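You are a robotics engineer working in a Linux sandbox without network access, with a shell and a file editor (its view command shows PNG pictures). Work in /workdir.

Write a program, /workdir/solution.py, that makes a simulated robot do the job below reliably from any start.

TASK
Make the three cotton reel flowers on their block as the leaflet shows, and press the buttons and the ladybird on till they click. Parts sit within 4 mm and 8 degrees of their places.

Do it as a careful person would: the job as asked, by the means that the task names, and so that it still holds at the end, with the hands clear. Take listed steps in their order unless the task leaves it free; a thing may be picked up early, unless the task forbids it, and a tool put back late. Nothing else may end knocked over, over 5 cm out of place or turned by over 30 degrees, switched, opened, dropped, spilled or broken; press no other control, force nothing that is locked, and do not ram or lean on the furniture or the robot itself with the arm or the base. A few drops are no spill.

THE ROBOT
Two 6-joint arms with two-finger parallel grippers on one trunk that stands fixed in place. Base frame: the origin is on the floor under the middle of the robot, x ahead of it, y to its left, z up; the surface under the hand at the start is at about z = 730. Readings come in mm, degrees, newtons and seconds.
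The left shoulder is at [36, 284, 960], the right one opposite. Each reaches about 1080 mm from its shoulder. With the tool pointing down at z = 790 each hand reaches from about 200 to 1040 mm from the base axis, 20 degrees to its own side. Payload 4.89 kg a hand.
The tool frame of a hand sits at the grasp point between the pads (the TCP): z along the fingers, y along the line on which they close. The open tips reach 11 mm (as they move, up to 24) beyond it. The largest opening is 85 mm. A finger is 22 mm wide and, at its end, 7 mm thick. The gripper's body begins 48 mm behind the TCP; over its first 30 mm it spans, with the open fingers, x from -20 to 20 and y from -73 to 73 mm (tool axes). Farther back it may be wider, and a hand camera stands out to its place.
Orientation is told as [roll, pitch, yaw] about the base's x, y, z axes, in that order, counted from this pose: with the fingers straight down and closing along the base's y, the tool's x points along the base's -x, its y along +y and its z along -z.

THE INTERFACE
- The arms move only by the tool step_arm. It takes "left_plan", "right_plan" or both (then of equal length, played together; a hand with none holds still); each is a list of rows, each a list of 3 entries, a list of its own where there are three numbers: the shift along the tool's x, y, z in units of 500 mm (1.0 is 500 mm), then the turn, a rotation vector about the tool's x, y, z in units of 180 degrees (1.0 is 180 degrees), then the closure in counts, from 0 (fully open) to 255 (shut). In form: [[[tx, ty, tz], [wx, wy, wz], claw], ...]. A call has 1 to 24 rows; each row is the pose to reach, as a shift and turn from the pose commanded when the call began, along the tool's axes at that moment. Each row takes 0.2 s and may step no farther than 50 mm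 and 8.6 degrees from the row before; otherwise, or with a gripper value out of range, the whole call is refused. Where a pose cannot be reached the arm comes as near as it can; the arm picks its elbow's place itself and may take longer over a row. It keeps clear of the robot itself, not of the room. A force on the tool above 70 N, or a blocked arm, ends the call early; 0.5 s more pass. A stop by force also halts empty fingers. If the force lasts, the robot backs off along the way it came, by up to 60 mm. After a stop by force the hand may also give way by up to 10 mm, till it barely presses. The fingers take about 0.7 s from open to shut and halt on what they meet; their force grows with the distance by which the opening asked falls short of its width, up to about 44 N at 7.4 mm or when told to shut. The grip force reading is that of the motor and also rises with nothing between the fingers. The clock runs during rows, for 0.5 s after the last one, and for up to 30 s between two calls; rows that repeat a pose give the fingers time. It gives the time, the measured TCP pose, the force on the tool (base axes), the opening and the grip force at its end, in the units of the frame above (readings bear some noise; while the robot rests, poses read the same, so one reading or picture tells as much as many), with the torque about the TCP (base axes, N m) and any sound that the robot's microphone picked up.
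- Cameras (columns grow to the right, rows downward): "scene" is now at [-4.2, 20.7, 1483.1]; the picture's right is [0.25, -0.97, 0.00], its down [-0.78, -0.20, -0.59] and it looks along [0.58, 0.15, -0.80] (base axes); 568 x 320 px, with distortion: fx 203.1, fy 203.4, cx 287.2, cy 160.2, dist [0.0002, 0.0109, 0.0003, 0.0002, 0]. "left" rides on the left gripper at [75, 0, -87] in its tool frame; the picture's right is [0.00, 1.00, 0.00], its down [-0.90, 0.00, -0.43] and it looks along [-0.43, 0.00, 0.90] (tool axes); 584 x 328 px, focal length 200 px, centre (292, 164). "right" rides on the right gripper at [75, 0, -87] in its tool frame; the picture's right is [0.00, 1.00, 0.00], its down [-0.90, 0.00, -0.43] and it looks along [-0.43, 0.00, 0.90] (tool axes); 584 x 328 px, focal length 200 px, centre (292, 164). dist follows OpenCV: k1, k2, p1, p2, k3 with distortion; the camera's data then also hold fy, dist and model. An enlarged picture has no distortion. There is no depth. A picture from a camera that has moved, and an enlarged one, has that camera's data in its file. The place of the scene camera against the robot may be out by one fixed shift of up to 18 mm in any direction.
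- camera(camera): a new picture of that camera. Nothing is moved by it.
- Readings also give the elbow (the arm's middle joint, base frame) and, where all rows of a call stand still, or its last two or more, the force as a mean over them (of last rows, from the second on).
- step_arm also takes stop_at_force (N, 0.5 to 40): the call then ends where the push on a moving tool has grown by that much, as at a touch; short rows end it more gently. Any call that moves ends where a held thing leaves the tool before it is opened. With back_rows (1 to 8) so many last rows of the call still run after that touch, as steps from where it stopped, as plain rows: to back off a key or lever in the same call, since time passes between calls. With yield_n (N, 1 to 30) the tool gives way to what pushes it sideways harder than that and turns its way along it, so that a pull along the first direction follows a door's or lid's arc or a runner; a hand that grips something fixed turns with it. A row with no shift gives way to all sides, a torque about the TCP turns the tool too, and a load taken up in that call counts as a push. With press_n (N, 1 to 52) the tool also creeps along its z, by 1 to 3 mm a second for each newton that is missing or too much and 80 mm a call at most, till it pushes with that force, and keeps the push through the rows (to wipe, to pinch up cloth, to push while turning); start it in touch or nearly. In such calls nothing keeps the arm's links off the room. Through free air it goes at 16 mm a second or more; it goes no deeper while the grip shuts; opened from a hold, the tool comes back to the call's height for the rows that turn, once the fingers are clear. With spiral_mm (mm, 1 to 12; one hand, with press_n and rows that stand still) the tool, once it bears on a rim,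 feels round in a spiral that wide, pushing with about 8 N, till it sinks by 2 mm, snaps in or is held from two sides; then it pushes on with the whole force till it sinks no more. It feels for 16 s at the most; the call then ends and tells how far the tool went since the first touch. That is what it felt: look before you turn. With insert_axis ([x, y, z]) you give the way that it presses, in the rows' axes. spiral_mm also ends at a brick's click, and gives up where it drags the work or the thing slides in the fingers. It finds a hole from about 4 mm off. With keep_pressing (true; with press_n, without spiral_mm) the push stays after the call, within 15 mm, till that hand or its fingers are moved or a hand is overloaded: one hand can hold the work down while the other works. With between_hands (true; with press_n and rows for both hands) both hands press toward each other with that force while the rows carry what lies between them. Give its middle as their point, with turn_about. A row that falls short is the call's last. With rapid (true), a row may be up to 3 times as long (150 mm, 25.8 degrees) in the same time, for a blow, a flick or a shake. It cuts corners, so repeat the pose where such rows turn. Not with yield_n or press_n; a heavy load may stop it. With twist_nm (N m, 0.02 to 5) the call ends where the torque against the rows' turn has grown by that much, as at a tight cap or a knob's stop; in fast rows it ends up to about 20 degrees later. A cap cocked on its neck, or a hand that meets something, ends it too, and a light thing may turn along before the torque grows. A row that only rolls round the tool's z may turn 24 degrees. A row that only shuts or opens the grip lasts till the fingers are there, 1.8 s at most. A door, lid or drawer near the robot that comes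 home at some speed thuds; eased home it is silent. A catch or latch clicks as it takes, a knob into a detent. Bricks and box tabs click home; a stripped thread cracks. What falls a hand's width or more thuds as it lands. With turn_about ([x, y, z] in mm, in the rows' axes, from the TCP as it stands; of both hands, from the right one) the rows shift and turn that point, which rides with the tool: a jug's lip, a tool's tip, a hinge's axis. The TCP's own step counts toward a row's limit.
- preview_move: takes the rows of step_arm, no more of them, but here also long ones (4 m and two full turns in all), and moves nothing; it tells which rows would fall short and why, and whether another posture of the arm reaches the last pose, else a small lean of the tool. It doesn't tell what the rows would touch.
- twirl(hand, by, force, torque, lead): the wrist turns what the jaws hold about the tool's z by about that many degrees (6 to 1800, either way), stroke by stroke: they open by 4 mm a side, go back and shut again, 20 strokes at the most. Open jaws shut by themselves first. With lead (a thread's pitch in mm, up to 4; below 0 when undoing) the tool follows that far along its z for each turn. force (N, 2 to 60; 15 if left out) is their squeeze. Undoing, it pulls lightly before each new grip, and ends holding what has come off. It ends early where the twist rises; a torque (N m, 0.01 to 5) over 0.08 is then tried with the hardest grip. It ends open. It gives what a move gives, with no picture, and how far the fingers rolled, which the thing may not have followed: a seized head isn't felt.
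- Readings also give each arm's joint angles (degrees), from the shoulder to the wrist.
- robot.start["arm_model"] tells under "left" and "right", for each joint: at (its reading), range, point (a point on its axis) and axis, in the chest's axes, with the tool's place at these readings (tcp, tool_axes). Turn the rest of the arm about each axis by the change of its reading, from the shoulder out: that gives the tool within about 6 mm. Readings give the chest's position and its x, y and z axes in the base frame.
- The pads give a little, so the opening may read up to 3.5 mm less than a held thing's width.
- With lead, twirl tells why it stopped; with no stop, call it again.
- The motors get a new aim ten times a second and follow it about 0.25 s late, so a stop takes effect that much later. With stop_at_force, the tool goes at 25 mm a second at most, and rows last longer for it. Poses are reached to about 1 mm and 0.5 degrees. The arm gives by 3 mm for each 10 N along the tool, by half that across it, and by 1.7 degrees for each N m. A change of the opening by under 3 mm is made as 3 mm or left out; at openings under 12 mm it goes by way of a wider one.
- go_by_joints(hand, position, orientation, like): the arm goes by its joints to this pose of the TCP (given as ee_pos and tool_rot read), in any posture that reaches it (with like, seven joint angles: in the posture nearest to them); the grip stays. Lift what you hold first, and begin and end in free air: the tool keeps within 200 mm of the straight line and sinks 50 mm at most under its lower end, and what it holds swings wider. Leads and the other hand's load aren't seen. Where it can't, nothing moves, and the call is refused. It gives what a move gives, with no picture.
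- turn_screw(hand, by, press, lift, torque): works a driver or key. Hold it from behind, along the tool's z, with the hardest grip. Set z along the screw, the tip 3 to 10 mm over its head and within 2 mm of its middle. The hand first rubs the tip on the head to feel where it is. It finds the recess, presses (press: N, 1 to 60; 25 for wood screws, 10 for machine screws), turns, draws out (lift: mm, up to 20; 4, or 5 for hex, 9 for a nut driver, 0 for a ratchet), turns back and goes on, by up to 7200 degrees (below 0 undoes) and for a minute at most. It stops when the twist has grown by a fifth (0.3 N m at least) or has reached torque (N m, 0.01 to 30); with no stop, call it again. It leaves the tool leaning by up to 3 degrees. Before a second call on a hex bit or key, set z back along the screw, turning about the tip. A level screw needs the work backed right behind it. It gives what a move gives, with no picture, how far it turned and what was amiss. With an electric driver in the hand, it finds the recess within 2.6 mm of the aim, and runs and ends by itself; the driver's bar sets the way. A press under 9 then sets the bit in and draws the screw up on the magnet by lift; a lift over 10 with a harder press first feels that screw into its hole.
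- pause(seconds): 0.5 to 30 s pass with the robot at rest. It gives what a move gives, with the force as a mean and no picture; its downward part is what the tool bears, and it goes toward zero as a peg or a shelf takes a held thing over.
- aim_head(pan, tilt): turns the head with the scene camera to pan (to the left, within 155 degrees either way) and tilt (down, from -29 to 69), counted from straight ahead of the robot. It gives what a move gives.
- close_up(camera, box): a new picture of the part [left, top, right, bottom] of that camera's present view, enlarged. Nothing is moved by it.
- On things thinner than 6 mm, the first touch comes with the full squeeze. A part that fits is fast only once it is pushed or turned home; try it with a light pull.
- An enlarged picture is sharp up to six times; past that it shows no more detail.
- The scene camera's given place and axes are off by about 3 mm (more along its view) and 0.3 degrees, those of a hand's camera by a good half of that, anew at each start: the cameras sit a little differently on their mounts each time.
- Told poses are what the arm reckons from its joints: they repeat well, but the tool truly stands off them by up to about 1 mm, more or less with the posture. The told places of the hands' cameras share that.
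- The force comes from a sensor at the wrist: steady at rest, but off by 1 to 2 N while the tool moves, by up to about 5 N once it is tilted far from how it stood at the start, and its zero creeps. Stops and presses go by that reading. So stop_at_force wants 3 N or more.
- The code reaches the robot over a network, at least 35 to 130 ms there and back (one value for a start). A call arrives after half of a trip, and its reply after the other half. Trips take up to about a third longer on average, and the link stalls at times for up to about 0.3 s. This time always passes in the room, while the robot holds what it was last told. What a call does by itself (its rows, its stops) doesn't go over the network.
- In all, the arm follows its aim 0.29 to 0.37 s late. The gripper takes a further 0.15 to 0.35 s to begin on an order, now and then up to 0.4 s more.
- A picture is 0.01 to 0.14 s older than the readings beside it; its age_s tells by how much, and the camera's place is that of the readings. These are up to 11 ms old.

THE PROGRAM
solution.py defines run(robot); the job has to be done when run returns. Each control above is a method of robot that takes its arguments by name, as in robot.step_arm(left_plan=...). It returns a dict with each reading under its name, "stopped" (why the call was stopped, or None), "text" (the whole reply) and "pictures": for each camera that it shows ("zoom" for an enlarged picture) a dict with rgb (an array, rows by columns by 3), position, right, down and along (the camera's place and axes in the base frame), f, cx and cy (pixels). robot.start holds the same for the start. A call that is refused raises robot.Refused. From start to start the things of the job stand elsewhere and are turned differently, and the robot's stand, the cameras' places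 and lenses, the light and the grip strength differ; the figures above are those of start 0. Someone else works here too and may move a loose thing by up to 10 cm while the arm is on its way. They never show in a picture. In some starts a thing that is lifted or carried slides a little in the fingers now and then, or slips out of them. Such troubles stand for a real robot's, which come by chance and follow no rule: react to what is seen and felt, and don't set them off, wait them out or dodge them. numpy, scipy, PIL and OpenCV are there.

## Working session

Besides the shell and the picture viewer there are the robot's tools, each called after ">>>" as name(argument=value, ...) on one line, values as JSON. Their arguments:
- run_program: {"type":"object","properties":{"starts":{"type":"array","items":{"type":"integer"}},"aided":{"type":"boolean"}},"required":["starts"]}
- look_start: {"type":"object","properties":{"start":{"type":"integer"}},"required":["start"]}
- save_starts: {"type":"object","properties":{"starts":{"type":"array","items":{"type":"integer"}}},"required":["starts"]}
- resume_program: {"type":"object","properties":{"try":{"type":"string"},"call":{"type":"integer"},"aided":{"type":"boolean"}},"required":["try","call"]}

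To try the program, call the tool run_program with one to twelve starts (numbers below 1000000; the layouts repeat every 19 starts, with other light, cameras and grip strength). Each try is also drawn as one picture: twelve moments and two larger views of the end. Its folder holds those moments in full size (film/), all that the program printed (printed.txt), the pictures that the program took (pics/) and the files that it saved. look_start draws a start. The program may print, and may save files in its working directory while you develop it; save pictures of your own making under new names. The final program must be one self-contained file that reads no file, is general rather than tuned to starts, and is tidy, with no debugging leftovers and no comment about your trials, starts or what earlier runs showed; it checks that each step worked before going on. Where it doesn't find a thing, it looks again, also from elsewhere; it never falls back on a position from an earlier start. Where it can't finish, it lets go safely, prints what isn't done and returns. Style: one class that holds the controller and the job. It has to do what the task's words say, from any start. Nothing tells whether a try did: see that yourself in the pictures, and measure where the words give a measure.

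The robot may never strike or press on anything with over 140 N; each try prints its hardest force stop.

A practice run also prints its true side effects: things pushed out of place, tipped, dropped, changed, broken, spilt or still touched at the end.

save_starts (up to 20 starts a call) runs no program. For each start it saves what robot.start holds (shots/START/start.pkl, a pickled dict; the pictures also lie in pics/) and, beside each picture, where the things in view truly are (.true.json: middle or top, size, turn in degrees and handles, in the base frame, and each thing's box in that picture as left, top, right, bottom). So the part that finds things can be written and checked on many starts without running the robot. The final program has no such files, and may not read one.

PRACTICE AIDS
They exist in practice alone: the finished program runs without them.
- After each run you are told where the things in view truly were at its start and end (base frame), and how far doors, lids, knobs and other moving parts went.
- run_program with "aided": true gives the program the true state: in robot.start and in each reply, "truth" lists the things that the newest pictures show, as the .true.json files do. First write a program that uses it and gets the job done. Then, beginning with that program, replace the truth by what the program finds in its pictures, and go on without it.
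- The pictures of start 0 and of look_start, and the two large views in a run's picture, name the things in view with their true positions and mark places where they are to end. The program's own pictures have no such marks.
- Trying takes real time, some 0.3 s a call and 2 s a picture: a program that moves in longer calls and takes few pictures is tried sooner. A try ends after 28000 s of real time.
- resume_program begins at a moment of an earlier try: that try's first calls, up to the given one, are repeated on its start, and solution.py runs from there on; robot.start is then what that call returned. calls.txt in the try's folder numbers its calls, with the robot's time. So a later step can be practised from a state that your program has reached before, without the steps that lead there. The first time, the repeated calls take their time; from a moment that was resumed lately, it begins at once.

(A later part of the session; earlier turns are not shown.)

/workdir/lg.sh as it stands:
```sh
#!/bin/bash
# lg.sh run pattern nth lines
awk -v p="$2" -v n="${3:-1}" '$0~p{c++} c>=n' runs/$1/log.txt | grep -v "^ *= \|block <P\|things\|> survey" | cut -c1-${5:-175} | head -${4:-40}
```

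>>> run_program(starts=[2,3,4,8,11,13,16,5,7,9,10,12], aided=true)

```text
start 2: the program ran to its end; ended at 1145 s after 828 calls; force stops 0; side effects: none; picture: runs/024_start2/film.png
truly, at the start (base frame, mm): flower block middle [508.0, 80.0, 751.0], turned 33.0 degrees; short green stem middle [635.0, 322.0, 801.0], turned 90.0 degrees; pink cotton reel middle [553.0, 401.0, 758.0], turned -46.0 degrees; pink tin flower middle [656.0, -293.0, 740.0], turned 178.0 degrees; long green stem middle [635.0, 438.0, 828.0], turned 90.0 degrees; purple cotton reel middle [561.0, 526.0, 750.0], turned 171.0 degrees; purple tin flower middle [507.0, -265.0, 744.0], turned 62.0 degrees; medium green stem middle [635.0, 380.0, 814.0], turned 90.0 degrees; orange cotton reel middle [530.0, 456.0, 758.0], turned 100.0 degrees; orange tin flower middle [625.0, -131.0, 744.0], turned 90.0 degrees; yellow button middle [385.0, -74.0, 735.0], turned -80.0 degrees; yellow button middle [470.0, -142.0, 743.0], turned -147.0 degrees; yellow button middle [721.0, -179.0, 735.0], turned -68.0 degrees; wooden ladybird middle [465.0, -75.0, 743.0], turned -169.0 degrees; petal board middle [540.0, -180.0, 734.0], turned -90.0 degrees; flower leaflet middle [776.0, 100.0, 863.0], turned -90.0 degrees
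truly, at the end (base frame, mm): flower block middle [508.0, 81.0, 751.0], turned 33.0 degrees; short green stem middle [439.0, 36.0, 799.0], turned 22.0 degrees; pink cotton reel middle [439.0, 36.0, 786.0], turned -14.0 degrees; pink tin flower middle [439.0, 37.0, 843.0], turned -27.0 degrees; long green stem middle [507.0, 81.0, 826.0], turned 67.0 degrees; purple cotton reel middle [508.0, 80.0, 786.0], turned 36.0 degrees; purple tin flower middle [507.0, 81.0, 898.0], turned 79.0 degrees; medium green stem middle [577.0, 126.0, 812.0], turned 47.0 degrees; orange cotton reel middle [577.0, 126.0, 786.0], turned 87.0 degrees; orange tin flower middle [576.0, 126.0, 870.0], turned 137.0 degrees; yellow button middle [439.0, 36.0, 855.0], turned -5.0 degrees; yellow button middle [577.0, 126.0, 882.0], turned -124.0 degrees; yellow button middle [507.0, 81.0, 910.0], turned -66.0 degrees; wooden ladybird middle [556.0, 82.0, 774.0], turned 34.0 degrees
All three flowers and the ladybird are in place.

start 3: the program ran to its end; ended at 1115 s after 790 calls; force stops 0; side effects: none; picture: runs/024_start3/film.png
truly, at the start (base frame, mm): flower block middle [556.0, 203.0, 751.0], turned 104.0 degrees; short green stem middle [635.0, 422.0, 801.0], turned 90.0 degrees; pink cotton reel middle [551.0, 616.0, 745.0], turned 168.0 degrees; pink tin flower middle [591.0, -184.0, 743.0], turned 5.0 degrees; long green stem middle [635.0, 538.0, 828.0], turned 90.0 degrees; purple cotton reel middle [407.0, 534.0, 758.0], turned 49.0 degrees; purple tin flower middle [449.0, -76.0, 744.0], turned 31.0 degrees; medium green stem middle [635.0, 480.0, 814.0], turned 90.0 degrees; orange cotton reel middle [462.0, 628.0, 750.0], turned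 -24.0 degrees; orange tin flower middle [561.0, -34.0, 744.0], turned -113.0 degrees; yellow button middle [451.0, 12.0, 743.0], turned -67.0 degrees; yellow button middle [633.0, -58.0, 743.0], turned -168.0 degrees; yellow button middle [424.0, -185.0, 741.0], turned 93.0 degrees; wooden ladybird middle [634.0, 27.0, 743.0], turned 85.0 degrees; flower leaflet middle [776.0, 200.0, 863.0], turned -90.0 degrees; petal board middle [540.0, -80.0, 734.0], turned -90.0 degrees
truly, at the end (base frame, mm): flower block middle [557.0, 203.0, 751.0], turned 105.0 degrees; short green stem middle [579.0, 124.0, 799.0], turned 27.0 degrees; pink cotton reel middle [579.0, 124.0, 786.0], turned 33.0 degrees; pink tin flower middle [578.0, 124.0, 843.0], turned 105.0 degrees; long green stem middle [558.0, 204.0, 826.0], turned 38.0 degrees; purple cotton reel middle [557.0, 203.0, 786.0], turned -74.0 degrees; purple tin flower middle [558.0, 204.0, 898.0], turned 63.0 degrees; medium green stem middle [536.0, 283.0, 812.0], turned 63.0 degrees; orange cotton reel middle [536.0, 283.0, 786.0], turned 49.0 degrees; orange tin flower middle [536.0, 281.0, 870.0], turned -102.0 degrees; yellow button middle [536.0, 283.0, 882.0], turned -83.0 degrees; yellow button middle [558.0, 204.0, 910.0], turned -153.0 degrees; yellow button middle [578.0, 124.0, 855.0], turned -115.0 degrees; wooden ladybird middle [571.0, 250.0, 774.0], turned 106.0 degrees
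All three flowers and the ladybird are in place.

start 4: the program ran to its end; ended at 1175 s after 867 calls; force stops 0; side effects: none; picture: runs/024_start4/film.png
truly, at the start (base frame, mm): flower block middle [407.0, 110.0, 751.0], turned 130.0 degrees; short green stem middle [535.0, 322.0, 801.0], turned 90.0 degrees; pink cotton reel middle [426.0, 523.0, 750.0], turned 44.0 degrees; pink tin flower middle [588.0, -171.0, 742.0], turned -46.0 degrees; long green stem middle [535.0, 438.0, 828.0], turned 90.0 degrees; purple cotton reel middle [326.0, 497.0, 754.0], turned -55.0 degrees; purple tin flower middle [569.0, -276.0, 744.0], turned 63.0 degrees; medium green stem middle [535.0, 380.0, 814.0], turned 90.0 degrees; orange cotton reel middle [326.0, 435.0, 758.0], turned -119.0 degrees; orange tin flower middle [313.0, -107.0, 744.0], turned 51.0 degrees; yellow button middle [419.0, -75.0, 741.0], turned 168.0 degrees; yellow button middle [385.0, -165.0, 743.0], turned -80.0 degrees; yellow button middle [425.0, -294.0, 735.0], turned -90.0 degrees; wooden ladybird middle [470.0, -74.0, 743.0], turned -128.0 degrees; flower leaflet middle [676.0, 100.0, 863.0], turned -90.0 degrees; petal board middle [440.0, -180.0, 734.0], turned -90.0 degrees
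truly, at the end (base frame, mm): flower block middle [407.0, 110.0, 751.0], turned 129.0 degrees; short green stem middle [458.0, 46.0, 799.0], turned 5.0 degrees; pink cotton reel middle [458.0, 46.0, 786.0], turned 40.0 degrees; pink tin flower middle [458.0, 46.0, 843.0], turned 8.0 degrees; long green stem middle [407.0, 110.0, 826.0], turned 27.0 degrees; purple cotton reel middle [407.0, 109.0, 786.0], turned 0.0 degrees; purple tin flower middle [407.0, 110.0, 898.0], turned 129.0 degrees; medium green stem middle [355.0, 174.0, 812.0], turned 73.0 degrees; orange cotton reel middle [355.0, 174.0, 786.0], turned -101.0 degrees; orange tin flower middle [355.0, 175.0, 870.0], turned 77.0 degrees; yellow button middle [355.0, 174.0, 882.0], turned 133.0 degrees; yellow button middle [407.0, 110.0, 910.0], turned -45.0 degrees; yellow button middle [458.0, 46.0, 855.0], turned -15.0 degrees; wooden ladybird middle [401.0, 158.0, 774.0], turned 130.0 degrees
All three flowers and the ladybird are in place.

start 8: the program ran to its end; ended at 1179 s after 806 calls; force stops 0; side effects: none; picture: runs/024_start8/film.png
truly, at the start (base frame, mm): flower block middle [496.0, 138.0, 751.0], turned -141.0 degrees; short green stem middle [634.0, 372.0, 801.0], turned 90.0 degrees; pink cotton reel middle [424.0, 547.0, 754.0], turned 49.0 degrees; pink tin flower middle [622.0, -227.0, 744.0], turned 10.0 degrees; long green stem middle [635.0, 488.0, 828.0], turned 90.0 degrees; purple cotton reel middle [572.0, 512.0, 758.0], turned -110.0 degrees; purple tin flower middle [527.0, -144.0, 744.0], turned 32.0 degrees; medium green stem middle [635.0, 430.0, 814.0], turned 90.0 degrees; orange cotton reel middle [382.0, 364.0, 754.0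], turned 156.0 degrees; orange tin flower middle [545.0, -57.0, 744.0], turned 88.0 degrees; yellow button middle [486.0, -31.0, 743.0], turned -105.0 degrees; yellow button middle [705.0, -90.0, 735.0], turned -72.0 degrees; yellow button middle [420.0, -226.0, 743.0], turned 100.0 degrees; wooden ladybird middle [403.0, -49.0, 745.0], turned 146.0 degrees; flower leaflet middle [776.0, 150.0, 863.0], turned -90.0 degrees; petal board middle [540.0, -130.0, 734.0], turned -90.0 degrees
truly, at the end (base frame, mm): flower block middle [497.0, 138.0, 751.0], turned -140.0 degrees; short green stem middle [560.0, 191.0, 799.0], turned 40.0 degrees; pink cotton reel middle [559.0, 190.0, 786.0], turned 71.0 degrees; pink tin flower middle [560.0, 190.0, 843.0], turned 39.0 degrees; long green stem middle [497.0, 139.0, 826.0], turned 73.0 degrees; purple cotton reel middle [496.0, 138.0, 786.0], turned 65.0 degrees; purple tin flower middle [497.0, 139.0, 898.0], turned 40.0 degrees; medium green stem middle [434.0, 86.0, 812.0], turned 28.0 degrees; orange cotton reel middle [433.0, 87.0, 786.0], turned 109.0 degrees; orange tin flower middle [433.0, 87.0, 870.0], turned 117.0 degrees; yellow button middle [497.0, 139.0, 910.0], turned -89.0 degrees; yellow button middle [434.0, 86.0, 882.0], turned -129.0 degrees; yellow button middle [560.0, 191.0, 855.0], turned 135.0 degrees; wooden ladybird middle [449.0, 132.0, 774.0], turned -141.0 degrees
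orange flower: it has been moved
All three flowers and the ladybird are in place.

start 11: the program ran to its end; ended at 1218 s after 875 calls; force stops 0; side effects: none; picture: runs/024_start11/film.png
truly, at the start (base frame, mm): flower block middle [596.0, 188.0, 751.0], turned -98.0 degrees; short green stem middle [635.0, 422.0, 801.0], turned 90.0 degrees; pink cotton reel middle [440.0, 447.0, 758.0], turned -123.0 degrees; pink tin flower middle [635.0, -129.0, 744.0], turned 90.0 degrees; long green stem middle [635.0, 538.0, 828.0], turned 90.0 degrees; purple cotton reel middle [368.0, 498.0, 745.0], turned -76.0 degrees; purple tin flower middle [519.0, -179.0, 744.0], turned 160.0 degrees; medium green stem middle [635.0, 480.0, 814.0], turned 90.0 degrees; orange cotton reel middle [537.0, 474.0, 758.0], turned 37.0 degrees; orange tin flower middle [608.0, -30.0, 744.0], turned -31.0 degrees; yellow button middle [440.0, 32.0, 741.0], turned 21.0 degrees; yellow button middle [489.0, -50.0, 743.0], turned -6.0 degrees; yellow button middle [650.0, -195.0, 735.0], turned -117.0 degrees; wooden ladybird middle [387.0, -177.0, 737.0], turned -179.0 degrees; flower leaflet middle [776.0, 200.0, 863.0], turned -90.0 degrees; petal board middle [540.0, -80.0, 734.0], turned -90.0 degrees
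truly, at the end (base frame, mm): flower block middle [595.0, 190.0, 751.0], turned -98.0 degrees; short green stem middle [607.0, 271.0, 799.0], turned 35.0 degrees; pink cotton reel middle [607.0, 271.0, 786.0], turned 21.0 degrees; pink tin flower middle [607.0, 272.0, 843.0], turned 82.0 degrees; long green stem middle [595.0, 190.0, 826.0], turned 82.0 degrees; purple cotton reel middle [595.0, 190.0, 786.0], turned -91.0 degrees; purple tin flower middle [595.0, 190.0, 898.0], turned 172.0 degrees; medium green stem middle [583.0, 109.0, 812.0], turned 70.0 degrees; orange cotton reel middle [583.0, 109.0, 786.0], turned -147.0 degrees; orange tin flower middle [584.0, 109.0, 870.0], turned 4.0 degrees; yellow button middle [583.0, 109.0, 882.0], turned 10.0 degrees; yellow button middle [595.0, 190.0, 910.0], turned 14.0 degrees; yellow button middle [608.0, 272.0, 855.0], turned -148.0 degrees; wooden ladybird middle [564.0, 153.0, 774.0], turned -103.0 degrees
All three flowers and the ladybird are in place.

start 13: the program ran to its end; ended at 2160 s after 1337 calls; force stops 0; side effects: none; picture: runs/024_start13/film.png
truly, at the start (base frame, mm): flower block middle [570.0, 75.0, 751.0], turned 45.0 degrees; short green stem middle [692.0, 270.0, 801.0], turned 90.0 degrees; pink cotton reel middle [617.0, 275.0, 758.0], turned -46.0 degrees; pink tin flower middle [785.0, -328.0, 736.0], turned -79.0 degrees; long green stem middle [693.0, 386.0, 828.0], turned 90.0 degrees; purple cotton reel middle [530.0, 378.0, 758.0], turned 104.0 degrees; purple tin flower middle [666.0, -215.0, 744.0], turned 39.0 degrees; medium green stem middle [692.0, 328.0, 814.0], turned 90.0 degrees; orange cotton reel middle [576.0, 445.0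, 750.0], turned 13.0 degrees; orange tin flower middle [532.0, -135.0, 744.0], turned 27.0 degrees; yellow button middle [602.0, -133.0, 743.0], turned -58.0 degrees; yellow button middle [742.0, -208.0, 740.0], turned -68.0 degrees; yellow button middle [487.0, -223.0, 743.0], turned 95.0 degrees; wooden ladybird middle [445.0, -160.0, 742.0], turned -140.0 degrees; petal board middle [595.0, -232.0, 734.0], turned -90.0 degrees; stem board middle [597.0, 329.0, 747.0], turned -90.0 degrees
truly, at the end (base frame, mm): flower block middle [575.0, 73.0, 751.0], turned 43.0 degrees; short green stem middle [515.0, 17.0, 799.0], turned 10.0 degrees; pink cotton reel middle [617.0, 275.0, 758.0], turned -46.0 degrees; pink tin flower middle [785.0, -328.0, 736.0], turned -79.0 degrees; long green stem middle [575.0, 73.0, 826.0], turned 77.0 degrees; purple cotton reel middle [530.0, 378.0, 758.0], turned 104.0 degrees; purple tin flower middle [666.0, -215.0, 744.0], turned 39.0 degrees; medium green stem middle [620.0, 216.0, 740.0], turned -49.0 degrees; orange cotton reel middle [576.0, 445.0, 750.0], turned 13.0 degrees; orange tin flower middle [532.0, -135.0, 744.0], turned 27.0 degrees; yellow button middle [602.0, -133.0, 743.0], turned -58.0 degrees; yellow button middle [742.0, -208.0, 740.0], turned -68.0 degrees; yellow button middle [487.0, -223.0, 743.0], turned 95.0 degrees; wooden ladybird middle [622.0, 82.0, 774.0], turned 44.0 degrees
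medium stem: its seat was not found
getting clear: it slipped out of the fingers
medium stem: it slipped out of the fingers
medium stem: its seat was not found
medium stem: its seat was not found
medium stem: its seat was not found
medium stem: its seat was not found
medium stem: the arm was held up on its way
medium stem: its seat was not found
medium stem: its seat was not found
medium stem: the arm was held up on its way
medium stem: its seat was not found
medium stem: the fingers did not close on it
Not done: long stem, medium stem, pink reel, purple reel, orange reel, pink flower, purple flower, orange flower, button on the pink flower, button on the purple flower, button on the orange flower

start 16: the program ran to its end; ended at 1324 s after 886 calls; force stops 0; side effects: none; picture: runs/024_start16/film.png
truly, at the start (base frame, mm): flower block middle [576.0, 280.0, 751.0], turned -82.0 degrees; short green stem middle [685.0, 472.0, 801.0], turned 90.0 degrees; pink cotton reel middle [538.0, 666.0, 745.0], turned -175.0 degrees; pink tin flower middle [703.0, -135.0, 742.0], turned 32.0 degrees; long green stem middle [685.0, 588.0, 828.0], turned 90.0 degrees; purple cotton reel middle [631.0, 573.0, 758.0], turned 28.0 degrees; purple tin flower middle [800.0, -43.0, 736.0], turned 71.0 degrees; medium green stem middle [685.0, 530.0, 814.0], turned 90.0 degrees; orange cotton reel middle [643.0, 519.0, 758.0], turned -77.0 degrees; orange tin flower middle [675.0, 19.0, 744.0], turned 90.0 degrees; yellow button middle [539.0, 43.0, 743.0], turned -151.0 degrees; yellow button middle [566.0, -59.0, 743.0], turned -152.0 degrees; yellow button middle [474.0, -103.0, 743.0], turned 123.0 degrees; wooden ladybird middle [440.0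, 57.0, 742.0], turned -154.0 degrees; flower leaflet middle [826.0, 250.0, 863.0], turned -90.0 degrees; petal board middle [590.0, -30.0, 734.0], turned -90.0 degrees
truly, at the end (base frame, mm): flower block middle [576.0, 280.0, 751.0], turned -82.0 degrees; short green stem middle [565.0, 361.0, 799.0], turned 53.0 degrees; pink cotton reel middle [564.0, 361.0, 786.0], turned -158.0 degrees; pink tin flower middle [564.0, 361.0, 843.0], turned -22.0 degrees; long green stem middle [576.0, 280.0, 826.0], turned 89.0 degrees; purple cotton reel middle [576.0, 280.0, 786.0], turned 68.0 degrees; purple tin flower middle [575.0, 280.0, 898.0], turned 99.0 degrees; medium green stem middle [588.0, 199.0, 812.0], turned 84.0 degrees; orange cotton reel middle [588.0, 199.0, 786.0], turned 55.0 degrees; orange tin flower middle [588.0, 200.0, 870.0], turned 124.0 degrees; yellow button middle [588.0, 199.0, 882.0], turned -131.0 degrees; yellow button middle [576.0, 280.0, 910.0], turned -153.0 degrees; yellow button middle [565.0, 361.0, 855.0], turned -140.0 degrees; wooden ladybird middle [557.0, 236.0, 774.0], turned -80.0 degrees
purple reel: it slipped out of the fingers
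pink flower: its seat was not found
All three flowers and the ladybird are in place.

start 5: the program ran to its end; ended at 1170 s after 858 calls; force stops 0; side effects: none; picture: runs/024_start5/film.png
truly, at the start (base frame, mm): flower block middle [435.0, 120.0, 751.0], turned -105.0 degrees; short green stem middle [535.0, 322.0, 801.0], turned 90.0 degrees; pink cotton reel middle [312.0, 420.0, 758.0], turned 137.0 degrees; pink tin flower middle [624.0, -184.0, 736.0], turned -178.0 degrees; long green stem middle [535.0, 438.0, 828.0], turned 90.0 degrees; purple cotton reel middle [370.0, 436.0, 758.0], turned 48.0 degrees; purple tin flower middle [515.0, -237.0, 744.0], turned 15.0 degrees; medium green stem middle [535.0, 380.0, 814.0], turned 90.0 degrees; orange cotton reel middle [489.0, 364.0, 758.0], turned 121.0 degrees; orange tin flower middle [525.0, -131.0, 744.0], turned 90.0 degrees; yellow button middle [319.0, -75.0, 741.0], turned 160.0 degrees; yellow button middle [619.0, -281.0, 735.0], turned 82.0 degrees; yellow button middle [399.0, -197.0, 743.0], turned 89.0 degrees; wooden ladybird middle [293.0, -165.0, 743.0], turned 180.0 degrees; flower leaflet middle [676.0, 100.0, 863.0], turned -90.0 degrees; stem board middle [440.0, 380.0, 747.0], turned -90.0 degrees
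truly, at the end (base frame, mm): flower block middle [434.0, 119.0, 751.0], turned -106.0 degrees; short green stem middle [457.0, 198.0, 799.0], turned 40.0 degrees; pink cotton reel middle [457.0, 198.0, 786.0], turned -56.0 degrees; pink tin flower middle [457.0, 198.0, 843.0], turned -166.0 degrees; long green stem middle [434.0, 119.0, 826.0], turned 77.0 degrees; purple cotton reel middle [434.0, 119.0, 786.0], turned -178.0 degrees; purple tin flower middle [434.0, 119.0, 898.0], turned 74.0 degrees; medium green stem middle [411.0, 40.0, 812.0], turned 38.0 degrees; orange cotton reel middle [411.0, 40.0, 786.0], turned 71.0 degrees; orange tin flower middle [412.0, 41.0, 870.0], turned 99.0 degrees; yellow button middle [458.0, 198.0, 855.0], turned 120.0 degrees; yellow button middle [434.0, 119.0, 910.0], turned 120.0 degrees; yellow button middle [412.0, 40.0, 882.0], turned 114.0 degrees; wooden ladybird middle [398.0, 86.0, 774.0], turned -106.0 degrees
All three flowers and the ladybird are in place.

start 7: the program ran to its end; ended at 1662 s after 1423 calls; force stops 0; side effects: none; picture: runs/024_start7/film.png
truly, at the start (base frame, mm): flower block middle [512.0, 250.0, 751.0], turned 172.0 degrees; short green stem middle [634.0, 372.0, 801.0], turned 90.0 degrees; pink cotton reel middle [579.0, 519.0, 758.0], turned 97.0 degrees; pink tin flower middle [713.0, -121.0, 736.0], turned -99.0 degrees; long green stem middle [635.0, 488.0, 828.0], turned 90.0 degrees; purple cotton reel middle [439.0, 478.0, 758.0], turned 101.0 degrees; purple tin flower middle [543.0, -233.0, 743.0], turned 140.0 degrees; medium green stem middle [635.0, 430.0, 814.0], turned 90.0 degrees; orange cotton reel middle [579.0, 361.0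, 758.0], turned 7.0 degrees; orange tin flower middle [625.0, -81.0, 744.0], turned 90.0 degrees; yellow button middle [395.0, -135.0, 741.0], turned -129.0 degrees; yellow button middle [532.0, -114.0, 743.0], turned -75.0 degrees; yellow button middle [695.0, -199.0, 735.0], turned -29.0 degrees; wooden ladybird middle [424.0, -56.0, 745.0], turned -58.0 degrees; flower leaflet middle [776.0, 150.0, 863.0], turned -90.0 degrees; petal board middle [540.0, -130.0, 734.0], turned -90.0 degrees
truly, at the end (base frame, mm): flower block middle [502.0, 205.0, 751.0], turned 173.0 degrees; short green stem middle [583.0, 195.0, 799.0], turned 49.0 degrees; pink cotton reel middle [579.0, 519.0, 758.0], turned 97.0 degrees; pink tin flower middle [713.0, -121.0, 736.0], turned -99.0 degrees; long green stem middle [607.0, 339.0, 742.0], turned 17.0 degrees; purple cotton reel middle [439.0, 478.0, 758.0], turned 101.0 degrees; purple tin flower middle [543.0, -233.0, 743.0], turned 140.0 degrees; medium green stem middle [635.0, 430.0, 814.0], turned 90.0 degrees; orange cotton reel middle [579.0, 361.0, 758.0], turned 8.0 degrees; orange tin flower middle [625.0, -81.0, 744.0], turned 90.0 degrees; yellow button middle [395.0, -135.0, 741.0], turned -129.0 degrees; yellow button middle [532.0, -114.0, 743.0], turned -75.0 degrees; yellow button middle [695.0, -199.0, 735.0], turned -29.0 degrees; wooden ladybird middle [465.0, 235.0, 774.0], turned 173.0 degrees
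ladybird: it slipped out of the fingers
short stem: it has been moved
long stem: it slipped out of the fingers
long stem: it was not found
long stem: it was not found
long stem: it was not found
long stem: it was not found
long stem: it was not found
long stem: it was not found
long stem: it was not found
long stem: it was not found
long stem: it was not found
long stem: it was not found
long stem: it was not found
Not done: long stem, medium stem, pink reel, purple reel, orange reel, pink flower, purple flower, orange flower, button on the pink flower, button on the purple flower, button on the orange flower

start 9: the program ran to its end; ended at 1271 s after 904 calls; force stops 0; side effects: none; picture: runs/024_start9/film.png
truly, at the start (base frame, mm): flower block middle [471.0, 145.0, 751.0], turned -12.0 degrees; short green stem middle [585.0, 422.0, 801.0], turned 90.0 degrees; pink cotton reel middle [503.0, 564.0, 758.0], turned -150.0 degrees; pink tin flower middle [580.0, -147.0, 744.0], turned -172.0 degrees; long green stem middle [585.0, 538.0, 828.0], turned 90.0 degrees; purple cotton reel middle [383.0, 534.0, 758.0], turned -168.0 degrees; purple tin flower middle [490.0, -128.0, 744.0], turned 90.0 degrees; medium green stem middle [585.0, 480.0, 814.0], turned 90.0 degrees; orange cotton reel middle [392.0, 631.0, 750.0], turned -138.0 degrees; orange tin flower middle [575.0, -31.0, 744.0], turned 90.0 degrees; yellow button middle [503.0, -40.0, 743.0], turned -126.0 degrees; yellow button middle [555.0, -85.0, 743.0], turned -164.0 degrees; yellow button middle [454.0, -194.0, 735.0], turned -139.0 degrees; wooden ladybird middle [468.0, 1.0, 745.0], turned 87.0 degrees; flower leaflet middle [726.0, 200.0, 863.0], turned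 -90.0 degrees; petal board middle [490.0, -80.0, 734.0], turned -90.0 degrees
truly, at the end (base frame, mm): flower block middle [471.0, 145.0, 751.0], turned -12.0 degrees; short green stem middle [391.0, 162.0, 799.0], turned 21.0 degrees; pink cotton reel middle [391.0, 161.0, 786.0], turned -148.0 degrees; pink tin flower middle [391.0, 162.0, 843.0], turned -132.0 degrees; long green stem middle [472.0, 145.0, 826.0], turned 68.0 degrees; purple cotton reel middle [471.0, 144.0, 786.0], turned 105.0 degrees; purple tin flower middle [471.0, 145.0, 898.0], turned 120.0 degrees; medium green stem middle [552.0, 129.0, 812.0], turned 78.0 degrees; orange cotton reel middle [551.0, 128.0, 786.0], turned 141.0 degrees; orange tin flower middle [552.0, 130.0, 870.0], turned 91.0 degrees; yellow button middle [552.0, 129.0, 882.0], turned -107.0 degrees; yellow button middle [472.0, 145.0, 910.0], turned -148.0 degrees; yellow button middle [392.0, 162.0, 855.0], turned 152.0 degrees; wooden ladybird middle [506.0, 112.0, 774.0], turned -12.0 degrees
pink reel: it sits askew in the fingers
getting clear: it slipped out of the fingers
All three flowers and the ladybird are in place.

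start 10: the program ran to its end; ended at 1147 s after 859 calls; force stops 0; side effects: none; picture: runs/024_start10/film.png
truly, at the start (base frame, mm): flower block middle [480.0, 178.0, 751.0], turned -167.0 degrees; short green stem middle [585.0, 372.0, 801.0], turned 90.0 degrees; pink cotton reel middle [508.0, 549.0, 750.0], turned 31.0 degrees; pink tin flower middle [616.0, -221.0, 744.0], turned 164.0 degrees; long green stem middle [585.0, 488.0, 828.0], turned 90.0 degrees; purple cotton reel middle [368.0, 436.0, 758.0], turned -166.0 degrees; purple tin flower middle [499.0, -170.0, 744.0], turned -107.0 degrees; medium green stem middle [585.0, 430.0, 814.0], turned 90.0 degrees; orange cotton reel middle [413.0, 492.0, 758.0], turned 84.0 degrees; orange tin flower middle [552.0, -38.0, 744.0], turned -21.0 degrees; yellow button middle [392.0, -35.0, 743.0], turned -166.0 degrees; yellow button middle [432.0, -238.0, 740.0], turned -178.0 degrees; yellow button middle [613.0, -147.0, 743.0], turned 33.0 degrees; wooden ladybird middle [465.0, -51.0, 745.0], turned -15.0 degrees; flower leaflet middle [726.0, 150.0, 863.0], turned -90.0 degrees; petal board middle [490.0, -130.0, 734.0], turned -90.0 degrees
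truly, at the end (base frame, mm): flower block middle [480.0, 178.0, 751.0], turned -167.0 degrees; short green stem middle [560.0, 198.0, 799.0], turned 25.0 degrees; pink cotton reel middle [560.0, 197.0, 786.0], turned 156.0 degrees; pink tin flower middle [561.0, 198.0, 843.0], turned -165.0 degrees; long green stem middle [481.0, 179.0, 826.0], turned 59.0 degrees; purple cotton reel middle [481.0, 179.0, 786.0], turned -137.0 degrees; purple tin flower middle [481.0, 180.0, 898.0], turned -76.0 degrees; medium green stem middle [401.0, 160.0, 812.0], turned 88.0 degrees; orange cotton reel middle [401.0, 160.0, 786.0], turned 27.0 degrees; orange tin flower middle [402.0, 159.0, 870.0], turned -12.0 degrees; yellow button middle [401.0, 160.0, 882.0], turned -161.0 degrees; yellow button middle [560.0, 198.0, 855.0], turned 157.0 degrees; yellow button middle [481.0, 179.0, 910.0], turned 64.0 degrees; wooden ladybird middle [434.0, 194.0, 774.0], turned -167.0 degrees
button on the pink flower: it has been moved
button on the orange flower: it slipped out of the fingers
All three flowers and the ladybird are in place.

start 12: the program ran to its end; ended at 1304 s after 897 calls; force stops 0; side effects: none; picture: runs/024_start12/film.png
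truly, at the start (base frame, mm): flower block middle [431.0, 260.0, 751.0], turned 35.0 degrees; short green stem middle [534.0, 472.0, 801.0], turned 90.0 degrees; pink cotton reel middle [477.0, 538.0, 758.0], turned 11.0 degrees; pink tin flower middle [557.0, -117.0, 744.0], turned 62.0 degrees; long green stem middle [535.0, 588.0, 828.0], turned 90.0 degrees; purple cotton reel middle [413.0, 536.0, 758.0], turned 14.0 degrees; purple tin flower middle [460.0, -61.0, 744.0], turned 166.0 degrees; medium green stem middle [535.0, 530.0, 814.0], turned 90.0 degrees; orange tin flower middle [525.0, 19.0, 744.0], turned 90.0 degrees; yellow button middle [462.0, 61.0, 743.0], turned -101.0 degrees; yellow button middle [485.0, -145.0, 735.0], turned -141.0 degrees; yellow button middle [388.0, -103.0, 743.0], turned -159.0 degrees; wooden ladybird middle [388.0, 16.0, 745.0], turned 1.0 degrees; flower leaflet middle [676.0, 250.0, 863.0], turned -90.0 degrees; petal board middle [440.0, -30.0, 734.0], turned -90.0 degrees; stem board middle [439.0, 530.0, 747.0], turned -90.0 degrees
truly, at the end (base frame, mm): flower block middle [430.0, 261.0, 751.0], turned 35.0 degrees; short green stem middle [363.0, 214.0, 799.0], turned 24.0 degrees; pink cotton reel middle [363.0, 214.0, 786.0], turned -52.0 degrees; pink tin flower middle [363.0, 213.0, 843.0], turned 94.0 degrees; long green stem middle [431.0, 261.0, 826.0], turned 25.0 degrees; purple cotton reel middle [430.0, 261.0, 786.0], turned -90.0 degrees; purple tin flower middle [432.0, 261.0, 898.0], turned 170.0 degrees; medium green stem middle [498.0, 308.0, 812.0], turned 91.0 degrees; orange cotton reel middle [498.0, 307.0, 786.0], turned -97.0 degrees; orange tin flower middle [498.0, 308.0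, 870.0], turned 86.0 degrees; yellow button middle [363.0, 214.0, 855.0], turned -87.0 degrees; yellow button middle [498.0, 308.0, 882.0], turned -124.0 degrees; yellow button middle [432.0, 261.0, 910.0], turned -126.0 degrees; wooden ladybird middle [478.0, 263.0, 774.0], turned 33.0 degrees
button on the pink flower: the arm was held up on its way
button on the orange flower: it slipped out of the fingers
button on the orange flower: the arm was held up on its way
All three flowers and the ladybird are in place.
```

```bash
cd /workdir
./lg.sh 024_start13 "^> fit medium stem" 1 75 165
```

```text
> fit medium stem #282 left
  > locate medium stem #282 left
    > examine stem [696.9 331.1 819.4] #282 left
      - trace_stem stem [3] [696.9 331.1 819.4] = (<P [693.2 327.8 743.2] t0.2 y0.0> 0.60)
  > pick medium stem <T [692.8 327.6 854.5] t0.2 y22.5> #297 left
    ~ refine stem [84] by [-0.   0.2  0. ] [-0.  0. -0.] share 0.81 err [ 0.9 -0.1 -0.3] tilt 0.2/0 yaw 0.0
    - feel <T [692.7 327.8 854.5] t0.2 y22.5> = 0.43
    - feel <T [692.5 327.4 924.2] t0.1 y22.5> 5.00 15.00 = 0.34
  > insert medium stem #305 left
    > find_mouth medium stem #305 left
      - find_block [2] = False
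      - find_block [2] = False
      - find_block [2] = False
> recover #347 left
  > set_down [1] #347 left
    #351 {'stop_at_force': 15} [579.3, 317.7, 1061.2] F [-0.3, -0.5, 0.7] op 0.0 stopped in row 1 (left hand): the held thing left the tool; the commanded pose is no
> recover #351 left
  #352 {} [579.3, 317.6, 1061.3] F [-0.4, -0.6, 0.4] op 12.1  ['heard: thud']
  - feel <T [ 579.3  317.6 1101.3] t0.4 y16.5> 5.00 10.00 = 0.37
> fit medium stem #359 left
  > locate medium stem #359 left
    > examine stem [612.5 366.1 744.2] #359 left
      - trace_stem stem [3] [612.5 366.1 744.2] = (<P [570.  323.2 741.2] t89.6 y97.4> 0.73)
  > pick medium stem <T [641.3 391.3 766.6] t17.6 y43.7> #375 left
    ~ refine stem [114] by [-0.3  0.3 -0. ] [ 0. -0.  0.] share 0.96 err [ 0.6  0.2 -0.3] tilt 89.6/90 yaw 0.0
    - feel <T [641.  391.6 766.5] t17.6 y43.6> = 0.77
    - feel <T [641.7 391.5 836.7] t17.5 y43.9> 5.00 15.00 = 0.37
  > insert medium stem #383 left
    > find_mouth medium stem #383 left
      - find_block [2] = False
      #401 {'stop_at_force': 15} [640.5, 226.7, 836.5] F [-0.1, -0.2, 0.7] op 0.0 stopped in row 10 (left hand): the held thing left the tool; the commanded pose is 
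> recover #401 left
  - feel <T [640.5 226.7 876.4] t0.5 y29.8> 5.00 10.00 = 0.64
> fit medium stem #409 left
  > locate medium stem #409 left
    > examine stem [626.4 233.  744.2] #417 right
      - trace_stem stem [3] [626.4 233.  744.2] = (<P [565.9 186.2 733.2] t75.8 y152.0> 0.84)
  > pick medium stem <T [650.1 232.8 775.9] t32.6 y45.8> #434 left
    ~ refine stem [137] by [ 0.1 -0.1 -0. ] [-0. -0.  0.] share 0.79 err [ 0.2 -0.5  0.4] tilt 75.8/76 yaw 0.0
    - feel <T [650.2 232.7 775.8] t32.6 y45.7> = 0.80
    - feel <T [650.5 232.6 845.8] t32.6 y45.7> 5.00 15.00 = 0.14
  > insert medium stem #442 left
    > find_mouth medium stem #442 left
      - find_block [2] = False
      - find_block [2] = False
        !! SLID medium stem tool frame [ 0.6 -0.6 -2.2] tilt 69 72 pic 146
        !! SLID medium stem tool frame [ 0.6 -0.6 -2.2] tilt 69 72 pic 147
        !! SLID medium stem tool frame [ 0.6 -0.6 -2.2] tilt 69 72 pic 148
        !! SLID medium stem tool frame [ 0.6 -0.6 -2.2] tilt 69 72 pic 149
      !! SLID medium stem tool frame [ 0.7 -0.3 -2.8] tilt 69 72 pic 150
      !! SLID medium stem tool frame [ 1.1  0.4 -2.6] tilt 69 72 pic 151
      - find_block [2] = False
        !! SLID medium stem tool frame [ 0.6 -0.3 -2.4] tilt 69 72 pic 152
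        !! SLID medium stem tool frame [ 0.6 -0.3 -2.4] tilt 69 72 pic 153
        !! SLID medium stem tool frame [ 0.6 -0.3 -2.4] tilt 69 72 pic 154
        !! SLID medium stem tool frame [ 0.6 -0.3 -2.4] tilt 69 72 pic 155
> recover #487 left
  > set_down [1] #487 left
    #493 {'stop_at_force': 5.0} [650.9, 232.7, 772.5] F [-1.2, 0.2, 2.5] op 8.1 stopped in row 17 (left hand): the force on the tool changed by as much as was asked;
    - feel <T [650.8 232.6 763.1] t32.5 y45.8> 3.00 = 9.44
    > let_go 70 #493 left
      - feel <T [650.8 232.7 842.6] t32.4 y45.5> 5.00 10.00 = 0.10
> fit medium stem #501 left
  > locate medium stem #501 left
    > examine stem [626.7 230.6 744.2] #509 right
      - trace_stem stem [3] [626.7 230.6 744.2] = (<P [568.  185.7 733.5] t75.9 y150.6> 0.86)
  > pick medium stem <T [649.9 234.6 778.1] t21.9 y42.1> #526 right
    ~ refine stem [172] by [-0.1  0.1  0. ] [ 0.  0. -0.] share 0.82 err [1.3 0.8 0.8] tilt 75.9/76 yaw 0.0
    - feel <T [649.8 234.7 778.1] t21.9 y42.1> = 0.86
    - feel <T [650.6 235.1 848.4] t21.8 y41.8> 5.00 15.00 = 0.64
  > insert medium stem #534 right
    > find_mouth medium stem #534 right
      - find_block [2] = False
        !! SLID medium stem tool frame [ 1.7 -0.1 -0.1] tilt 72 72 pic 178
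      !! SLID medium stem tool frame [ 1.6 -0.5 -0.2] tilt 71 72 pic 179
```

```bash
cd /workdir && sed -n 1,12p runs/024_start13/log.txt | cut -c1-200; awk '/^> fit medium/{exit} {print}' runs/024_start13/log.txt | grep "find_block\|^> \|!!\|block <P" | cut -c1-100 | tail -32; python3 dv.py 024_start13 85 86 91 92 97 98
```

```text
> prepare #0 left
  > survey view #8 right
    block <P [582.9  82.7 766. ] t0.0 y45.2> leaflet <P [754.   55.5 730. ] t0.0 y0.0> shift [0. 0. 0.] table 730.0
    things pu[ 676 -211]1190 pu[536 389]671 pi[ 790 -321]1148 pi[626 286]648 re[ 455 -156]483 or[579 455]804 or[ 540 -126]1484 ye[811 575]28821 ye[ 754 -203]429 ye[ 616 -128]492 ye[ 498 -220]457 gr[71
  > calibrate right #8 right
    = True
  > calibrate left #28 right
    = True
  - align_scene = True
  > survey view #60 left
    block <P [570.7  74.  766.2] t0.0 y45.1> leaflet <P [740.5  49.2 730.2] t0.0 y-0.7> shift [ -0.4  -7.  -15.5] table 730.2
    things pu[ 661 -212]1102 pu[524 374]643 pi[ 772 -321]1126 pi[611 273]641 re[ 445 -160]470 or[566 438]771 or[ 528 -130]1423 ye[793 556]27628 ye[ 738 -206]413 ye[ 603 -132]472 ye[ 487 -223]420 gr[69
> prepare #0 left
    block <P [582.9  82.7 766. ] t0.0 y45.2> leaflet <P [754.   55.5 730. ] t0.0 y0.0> shift [0. 0. 
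    block <P [570.7  74.  766.2] t0.0 y45.1> leaflet <P [740.5  49.2 730.2] t0.0 y-0.7> shift [ -0.4
> fit ladybird #60 left
      block <P [570.7  74.  766.2] t0.0 y45.1> leaflet <P [740.5  49.2 730.2] t0.0 y-0.7> shift [ -0
      !! SLID ladybird tool frame [-2.3  0.1 -0.1] tilt 1 0 pic 32
      !! SLID ladybird tool frame [-2.3 -0.4 -0.5] tilt 1 0 pic 33
      - find_block [2] = True
      !! SLID ladybird tool frame [-2.7 -0.1 -0.4] tilt 1 0 pic 34
> check ladybird #105 right
> check ladybird #116 right
> fit short stem #122 right
      block <P [570.6  74.7 766.2] t0.0 y45.4> leaflet <P [740.5  49.2 730.2] t0.0 y-0.7> shift [ -0
      !! SLID short stem tool frame [ 0.8  0.  -1.4] tilt 0 0 pic 48
      - find_block [2] = True
> check short stem #169 left
> fit long stem #175 left
      block <P [570.7  74.1 766.2] t0.0 y44.9> leaflet <P [740.5  49.2 730.2] t0.0 y-0.7> shift [ -0
      - find_block [2] = True
> check long stem #217 left
    !! MOVED wooden ladybird [618.  87. 774.] [622.  82. 774.] 0
      !! SLID long stem tool frame [1.5 0.2 1.2] tilt 1 1 pic 66
> check long stem #236 left
> check long stem #257 left
      !! SLID long stem tool frame [-0.7  1.1  1.3] tilt 0 0 pic 74
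> check long stem #276 left
```

View /workdir/pics/m.png

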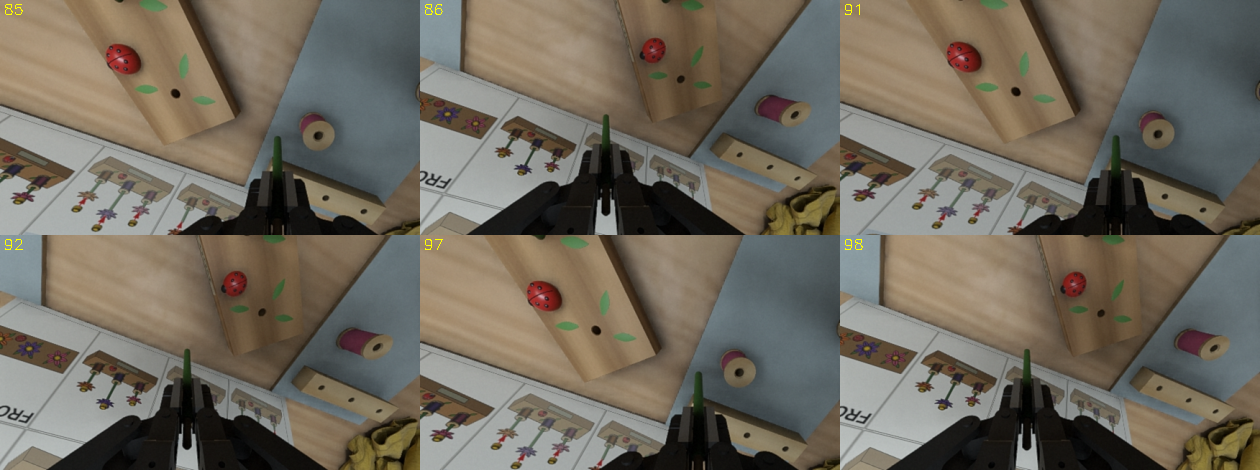

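```bash
cd /workdir && ./lg.sh 024_start13 "^> fit long stem" 1 62 175 | sed 's/stopped in row.*asked; the c//' | tail -54
```

```text
  > insert long stem #197 left
    > find_mouth long stem #197 left
      - find_block [2] = True
    > check_grip #209 left
      ~ held stem 62 by [ 0.1 -0.1  0.1] [-0.1 -0.1  0. ] share 0.94 err [ 0.2 -0.7 -0.3] tilt 0.1/0 yaw 0.0
    > lower long stem <P [571.3  74.9 742.2] t0.0 y-15.1> [571.3  74.9 766.2] [0. 0. 0.] #210 left
      - feel <T [570.9  75.  893.8] t0.2 y-26.3> 1.50 4.00 = 0.49
      - feel <T [571.   75.2 886.8] t0.1 y-26.5> 3.00 = 0.40
  > settle long stem <P [571.3  74.9 742.2] t0.0 y-15.1> #214 left
    - feel <T [571.   75.2 879.8] t0.1 y-26.5> 4.00 5 = 1.17
    > press_home long stem #215 left
    > let_go 49.00 #215 left
      - feel <T [571.2  75.1 929.1] t0.1 y-26.0> 5.00 10.00 = 0.81
> check long stem #217 left
  > measure long stem #217 left
    !! MOVED wooden ladybird [618.  87. 774.] [622.  82. 774.] 0
    > inspect long stem [2] #223 left
      ~ refine stem [63, 64] by [ 3.9 -2.6  1.5] [-0.6  1.1 -0. ] share 0.82 err [-0.8 -1.6  1.3] tilt 1.2/1 yaw 0.0
  > trim long stem <P [574.7  70.7 743.8] t1.2 y44.9> <P [571.3  74.9 742.2] t0.0 y44.9> #223 left
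    ~ refine stem [65] by [ 0.4  0.3 -0. ] [ 0.  0. -0.] share 0.37 err [-0.4 -1.3  1.2] tilt 1.2/1 yaw 0.0
    - feel <T [576.   73.8 883. ] t1.2 y-56.4> = 0.48
    > check_grip #230 left
      !! SLID long stem tool frame [1.5 0.2 1.2] tilt 1 1 pic 66
      ~ held stem 66 by [ 0.4  0.2 -0. ] [-0.2 -0.1  0. ] share 0.76 err [ 1.1 -1.2  1.2] tilt 1.2/1 yaw 0.0
    > settle long stem <P [571.3  74.9 742.2] t0.0 y44.9> #233 left
      #234 {'stop_at_force': 5} [572.7, 74.0, 883.3] F [1.8, -0.2, 0.4] op 8.1  []
      - feel <T [571.6  74.5 879.5] t0.4 y-56.3> 4.00 5 = 3.97
      > press_home long stem #234 left
      > let_go 49.00 #234 left
        - feel <T [572.7  74.  932.3] t0.2 y-56.2> 5.00 10.00 = 0.47
> check long stem #236 left
  > measure long stem #236 left
    > inspect long stem [2] #242 left
      ~ refine stem [67, 68] by [ 3.4 -1.7  1.2] [-1.   1.4  0. ] share 0.76 err [-0.3 -0.7  0.9] tilt 1.7/1 yaw 0.0
  > trim long stem <P [574.2  70.8 743.4] t1.7 y44.9> <P [571.3  74.9 742.2] t0.0 y44.9> #242 left
    ~ refine stem [69] by [ 0.5  0.1 -0. ] [0. 0. 0.] share 0.43 err [ 0.1 -0.6  0.9] tilt 1.7/1 yaw 0.0
    - feel <T [575.5  75.  882.6] t1.7 y-78.8> = 0.91
    > check_grip #249 left
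      ~ held stem 70 by [ 0.6 -0.  -0.1] [-0.2  0.  -0. ] share 0.81 err [-0.3 -0.6  0.8] tilt 1.9/1 yaw 0.0
    > settle long stem <P [571.3  74.9 742.2] t0.0 y44.9> #254 left
      #255 {'stop_at_force': 5} [572.3, 74.5, 882.7] F [1.3, -0.1, 0.6] op 8.1  []
      - feel <T [571.4  74.7 879.7] t0.2 y-78.7> 4.00 5 = 3.17
      > press_home long stem #255 left
      > let_go 49.00 #255 left
        - feel <T [572.3  74.5 931.7] t0.5 y-79.0> 5.00 10.00 = 0.57
> check long stem #257 left
  > measure long stem #257 left
    > inspect long stem [2] #263 left
      ~ refine stem [71, 72] by [ 3.  -3.1  0.5] [-0.  -0.1 -0. ] share 0.76 err [-0.7 -0.2  0.3] tilt 0.1/0 yaw 0.0
  > trim long stem <P [574.4  72.  742.8] t0.1 y44.9> <P [571.3  74.9 742.2] t0.0 y44.9> #263 left
    ~ refine stem [73] by [ 0.   0.1 -0. ] [-0.  0. -0.] share 0.74 err [-0.7 -0.1  0.3] tilt 0.1/0 yaw 0.0
    - feel <T [574.2  71.8 882. ] t0.1 y-0.1> = 0.67
    > check_grip #270 left
      !! SLID long stem tool frame [-0.7  1.1  1.3] tilt 0 0 pic 74
```

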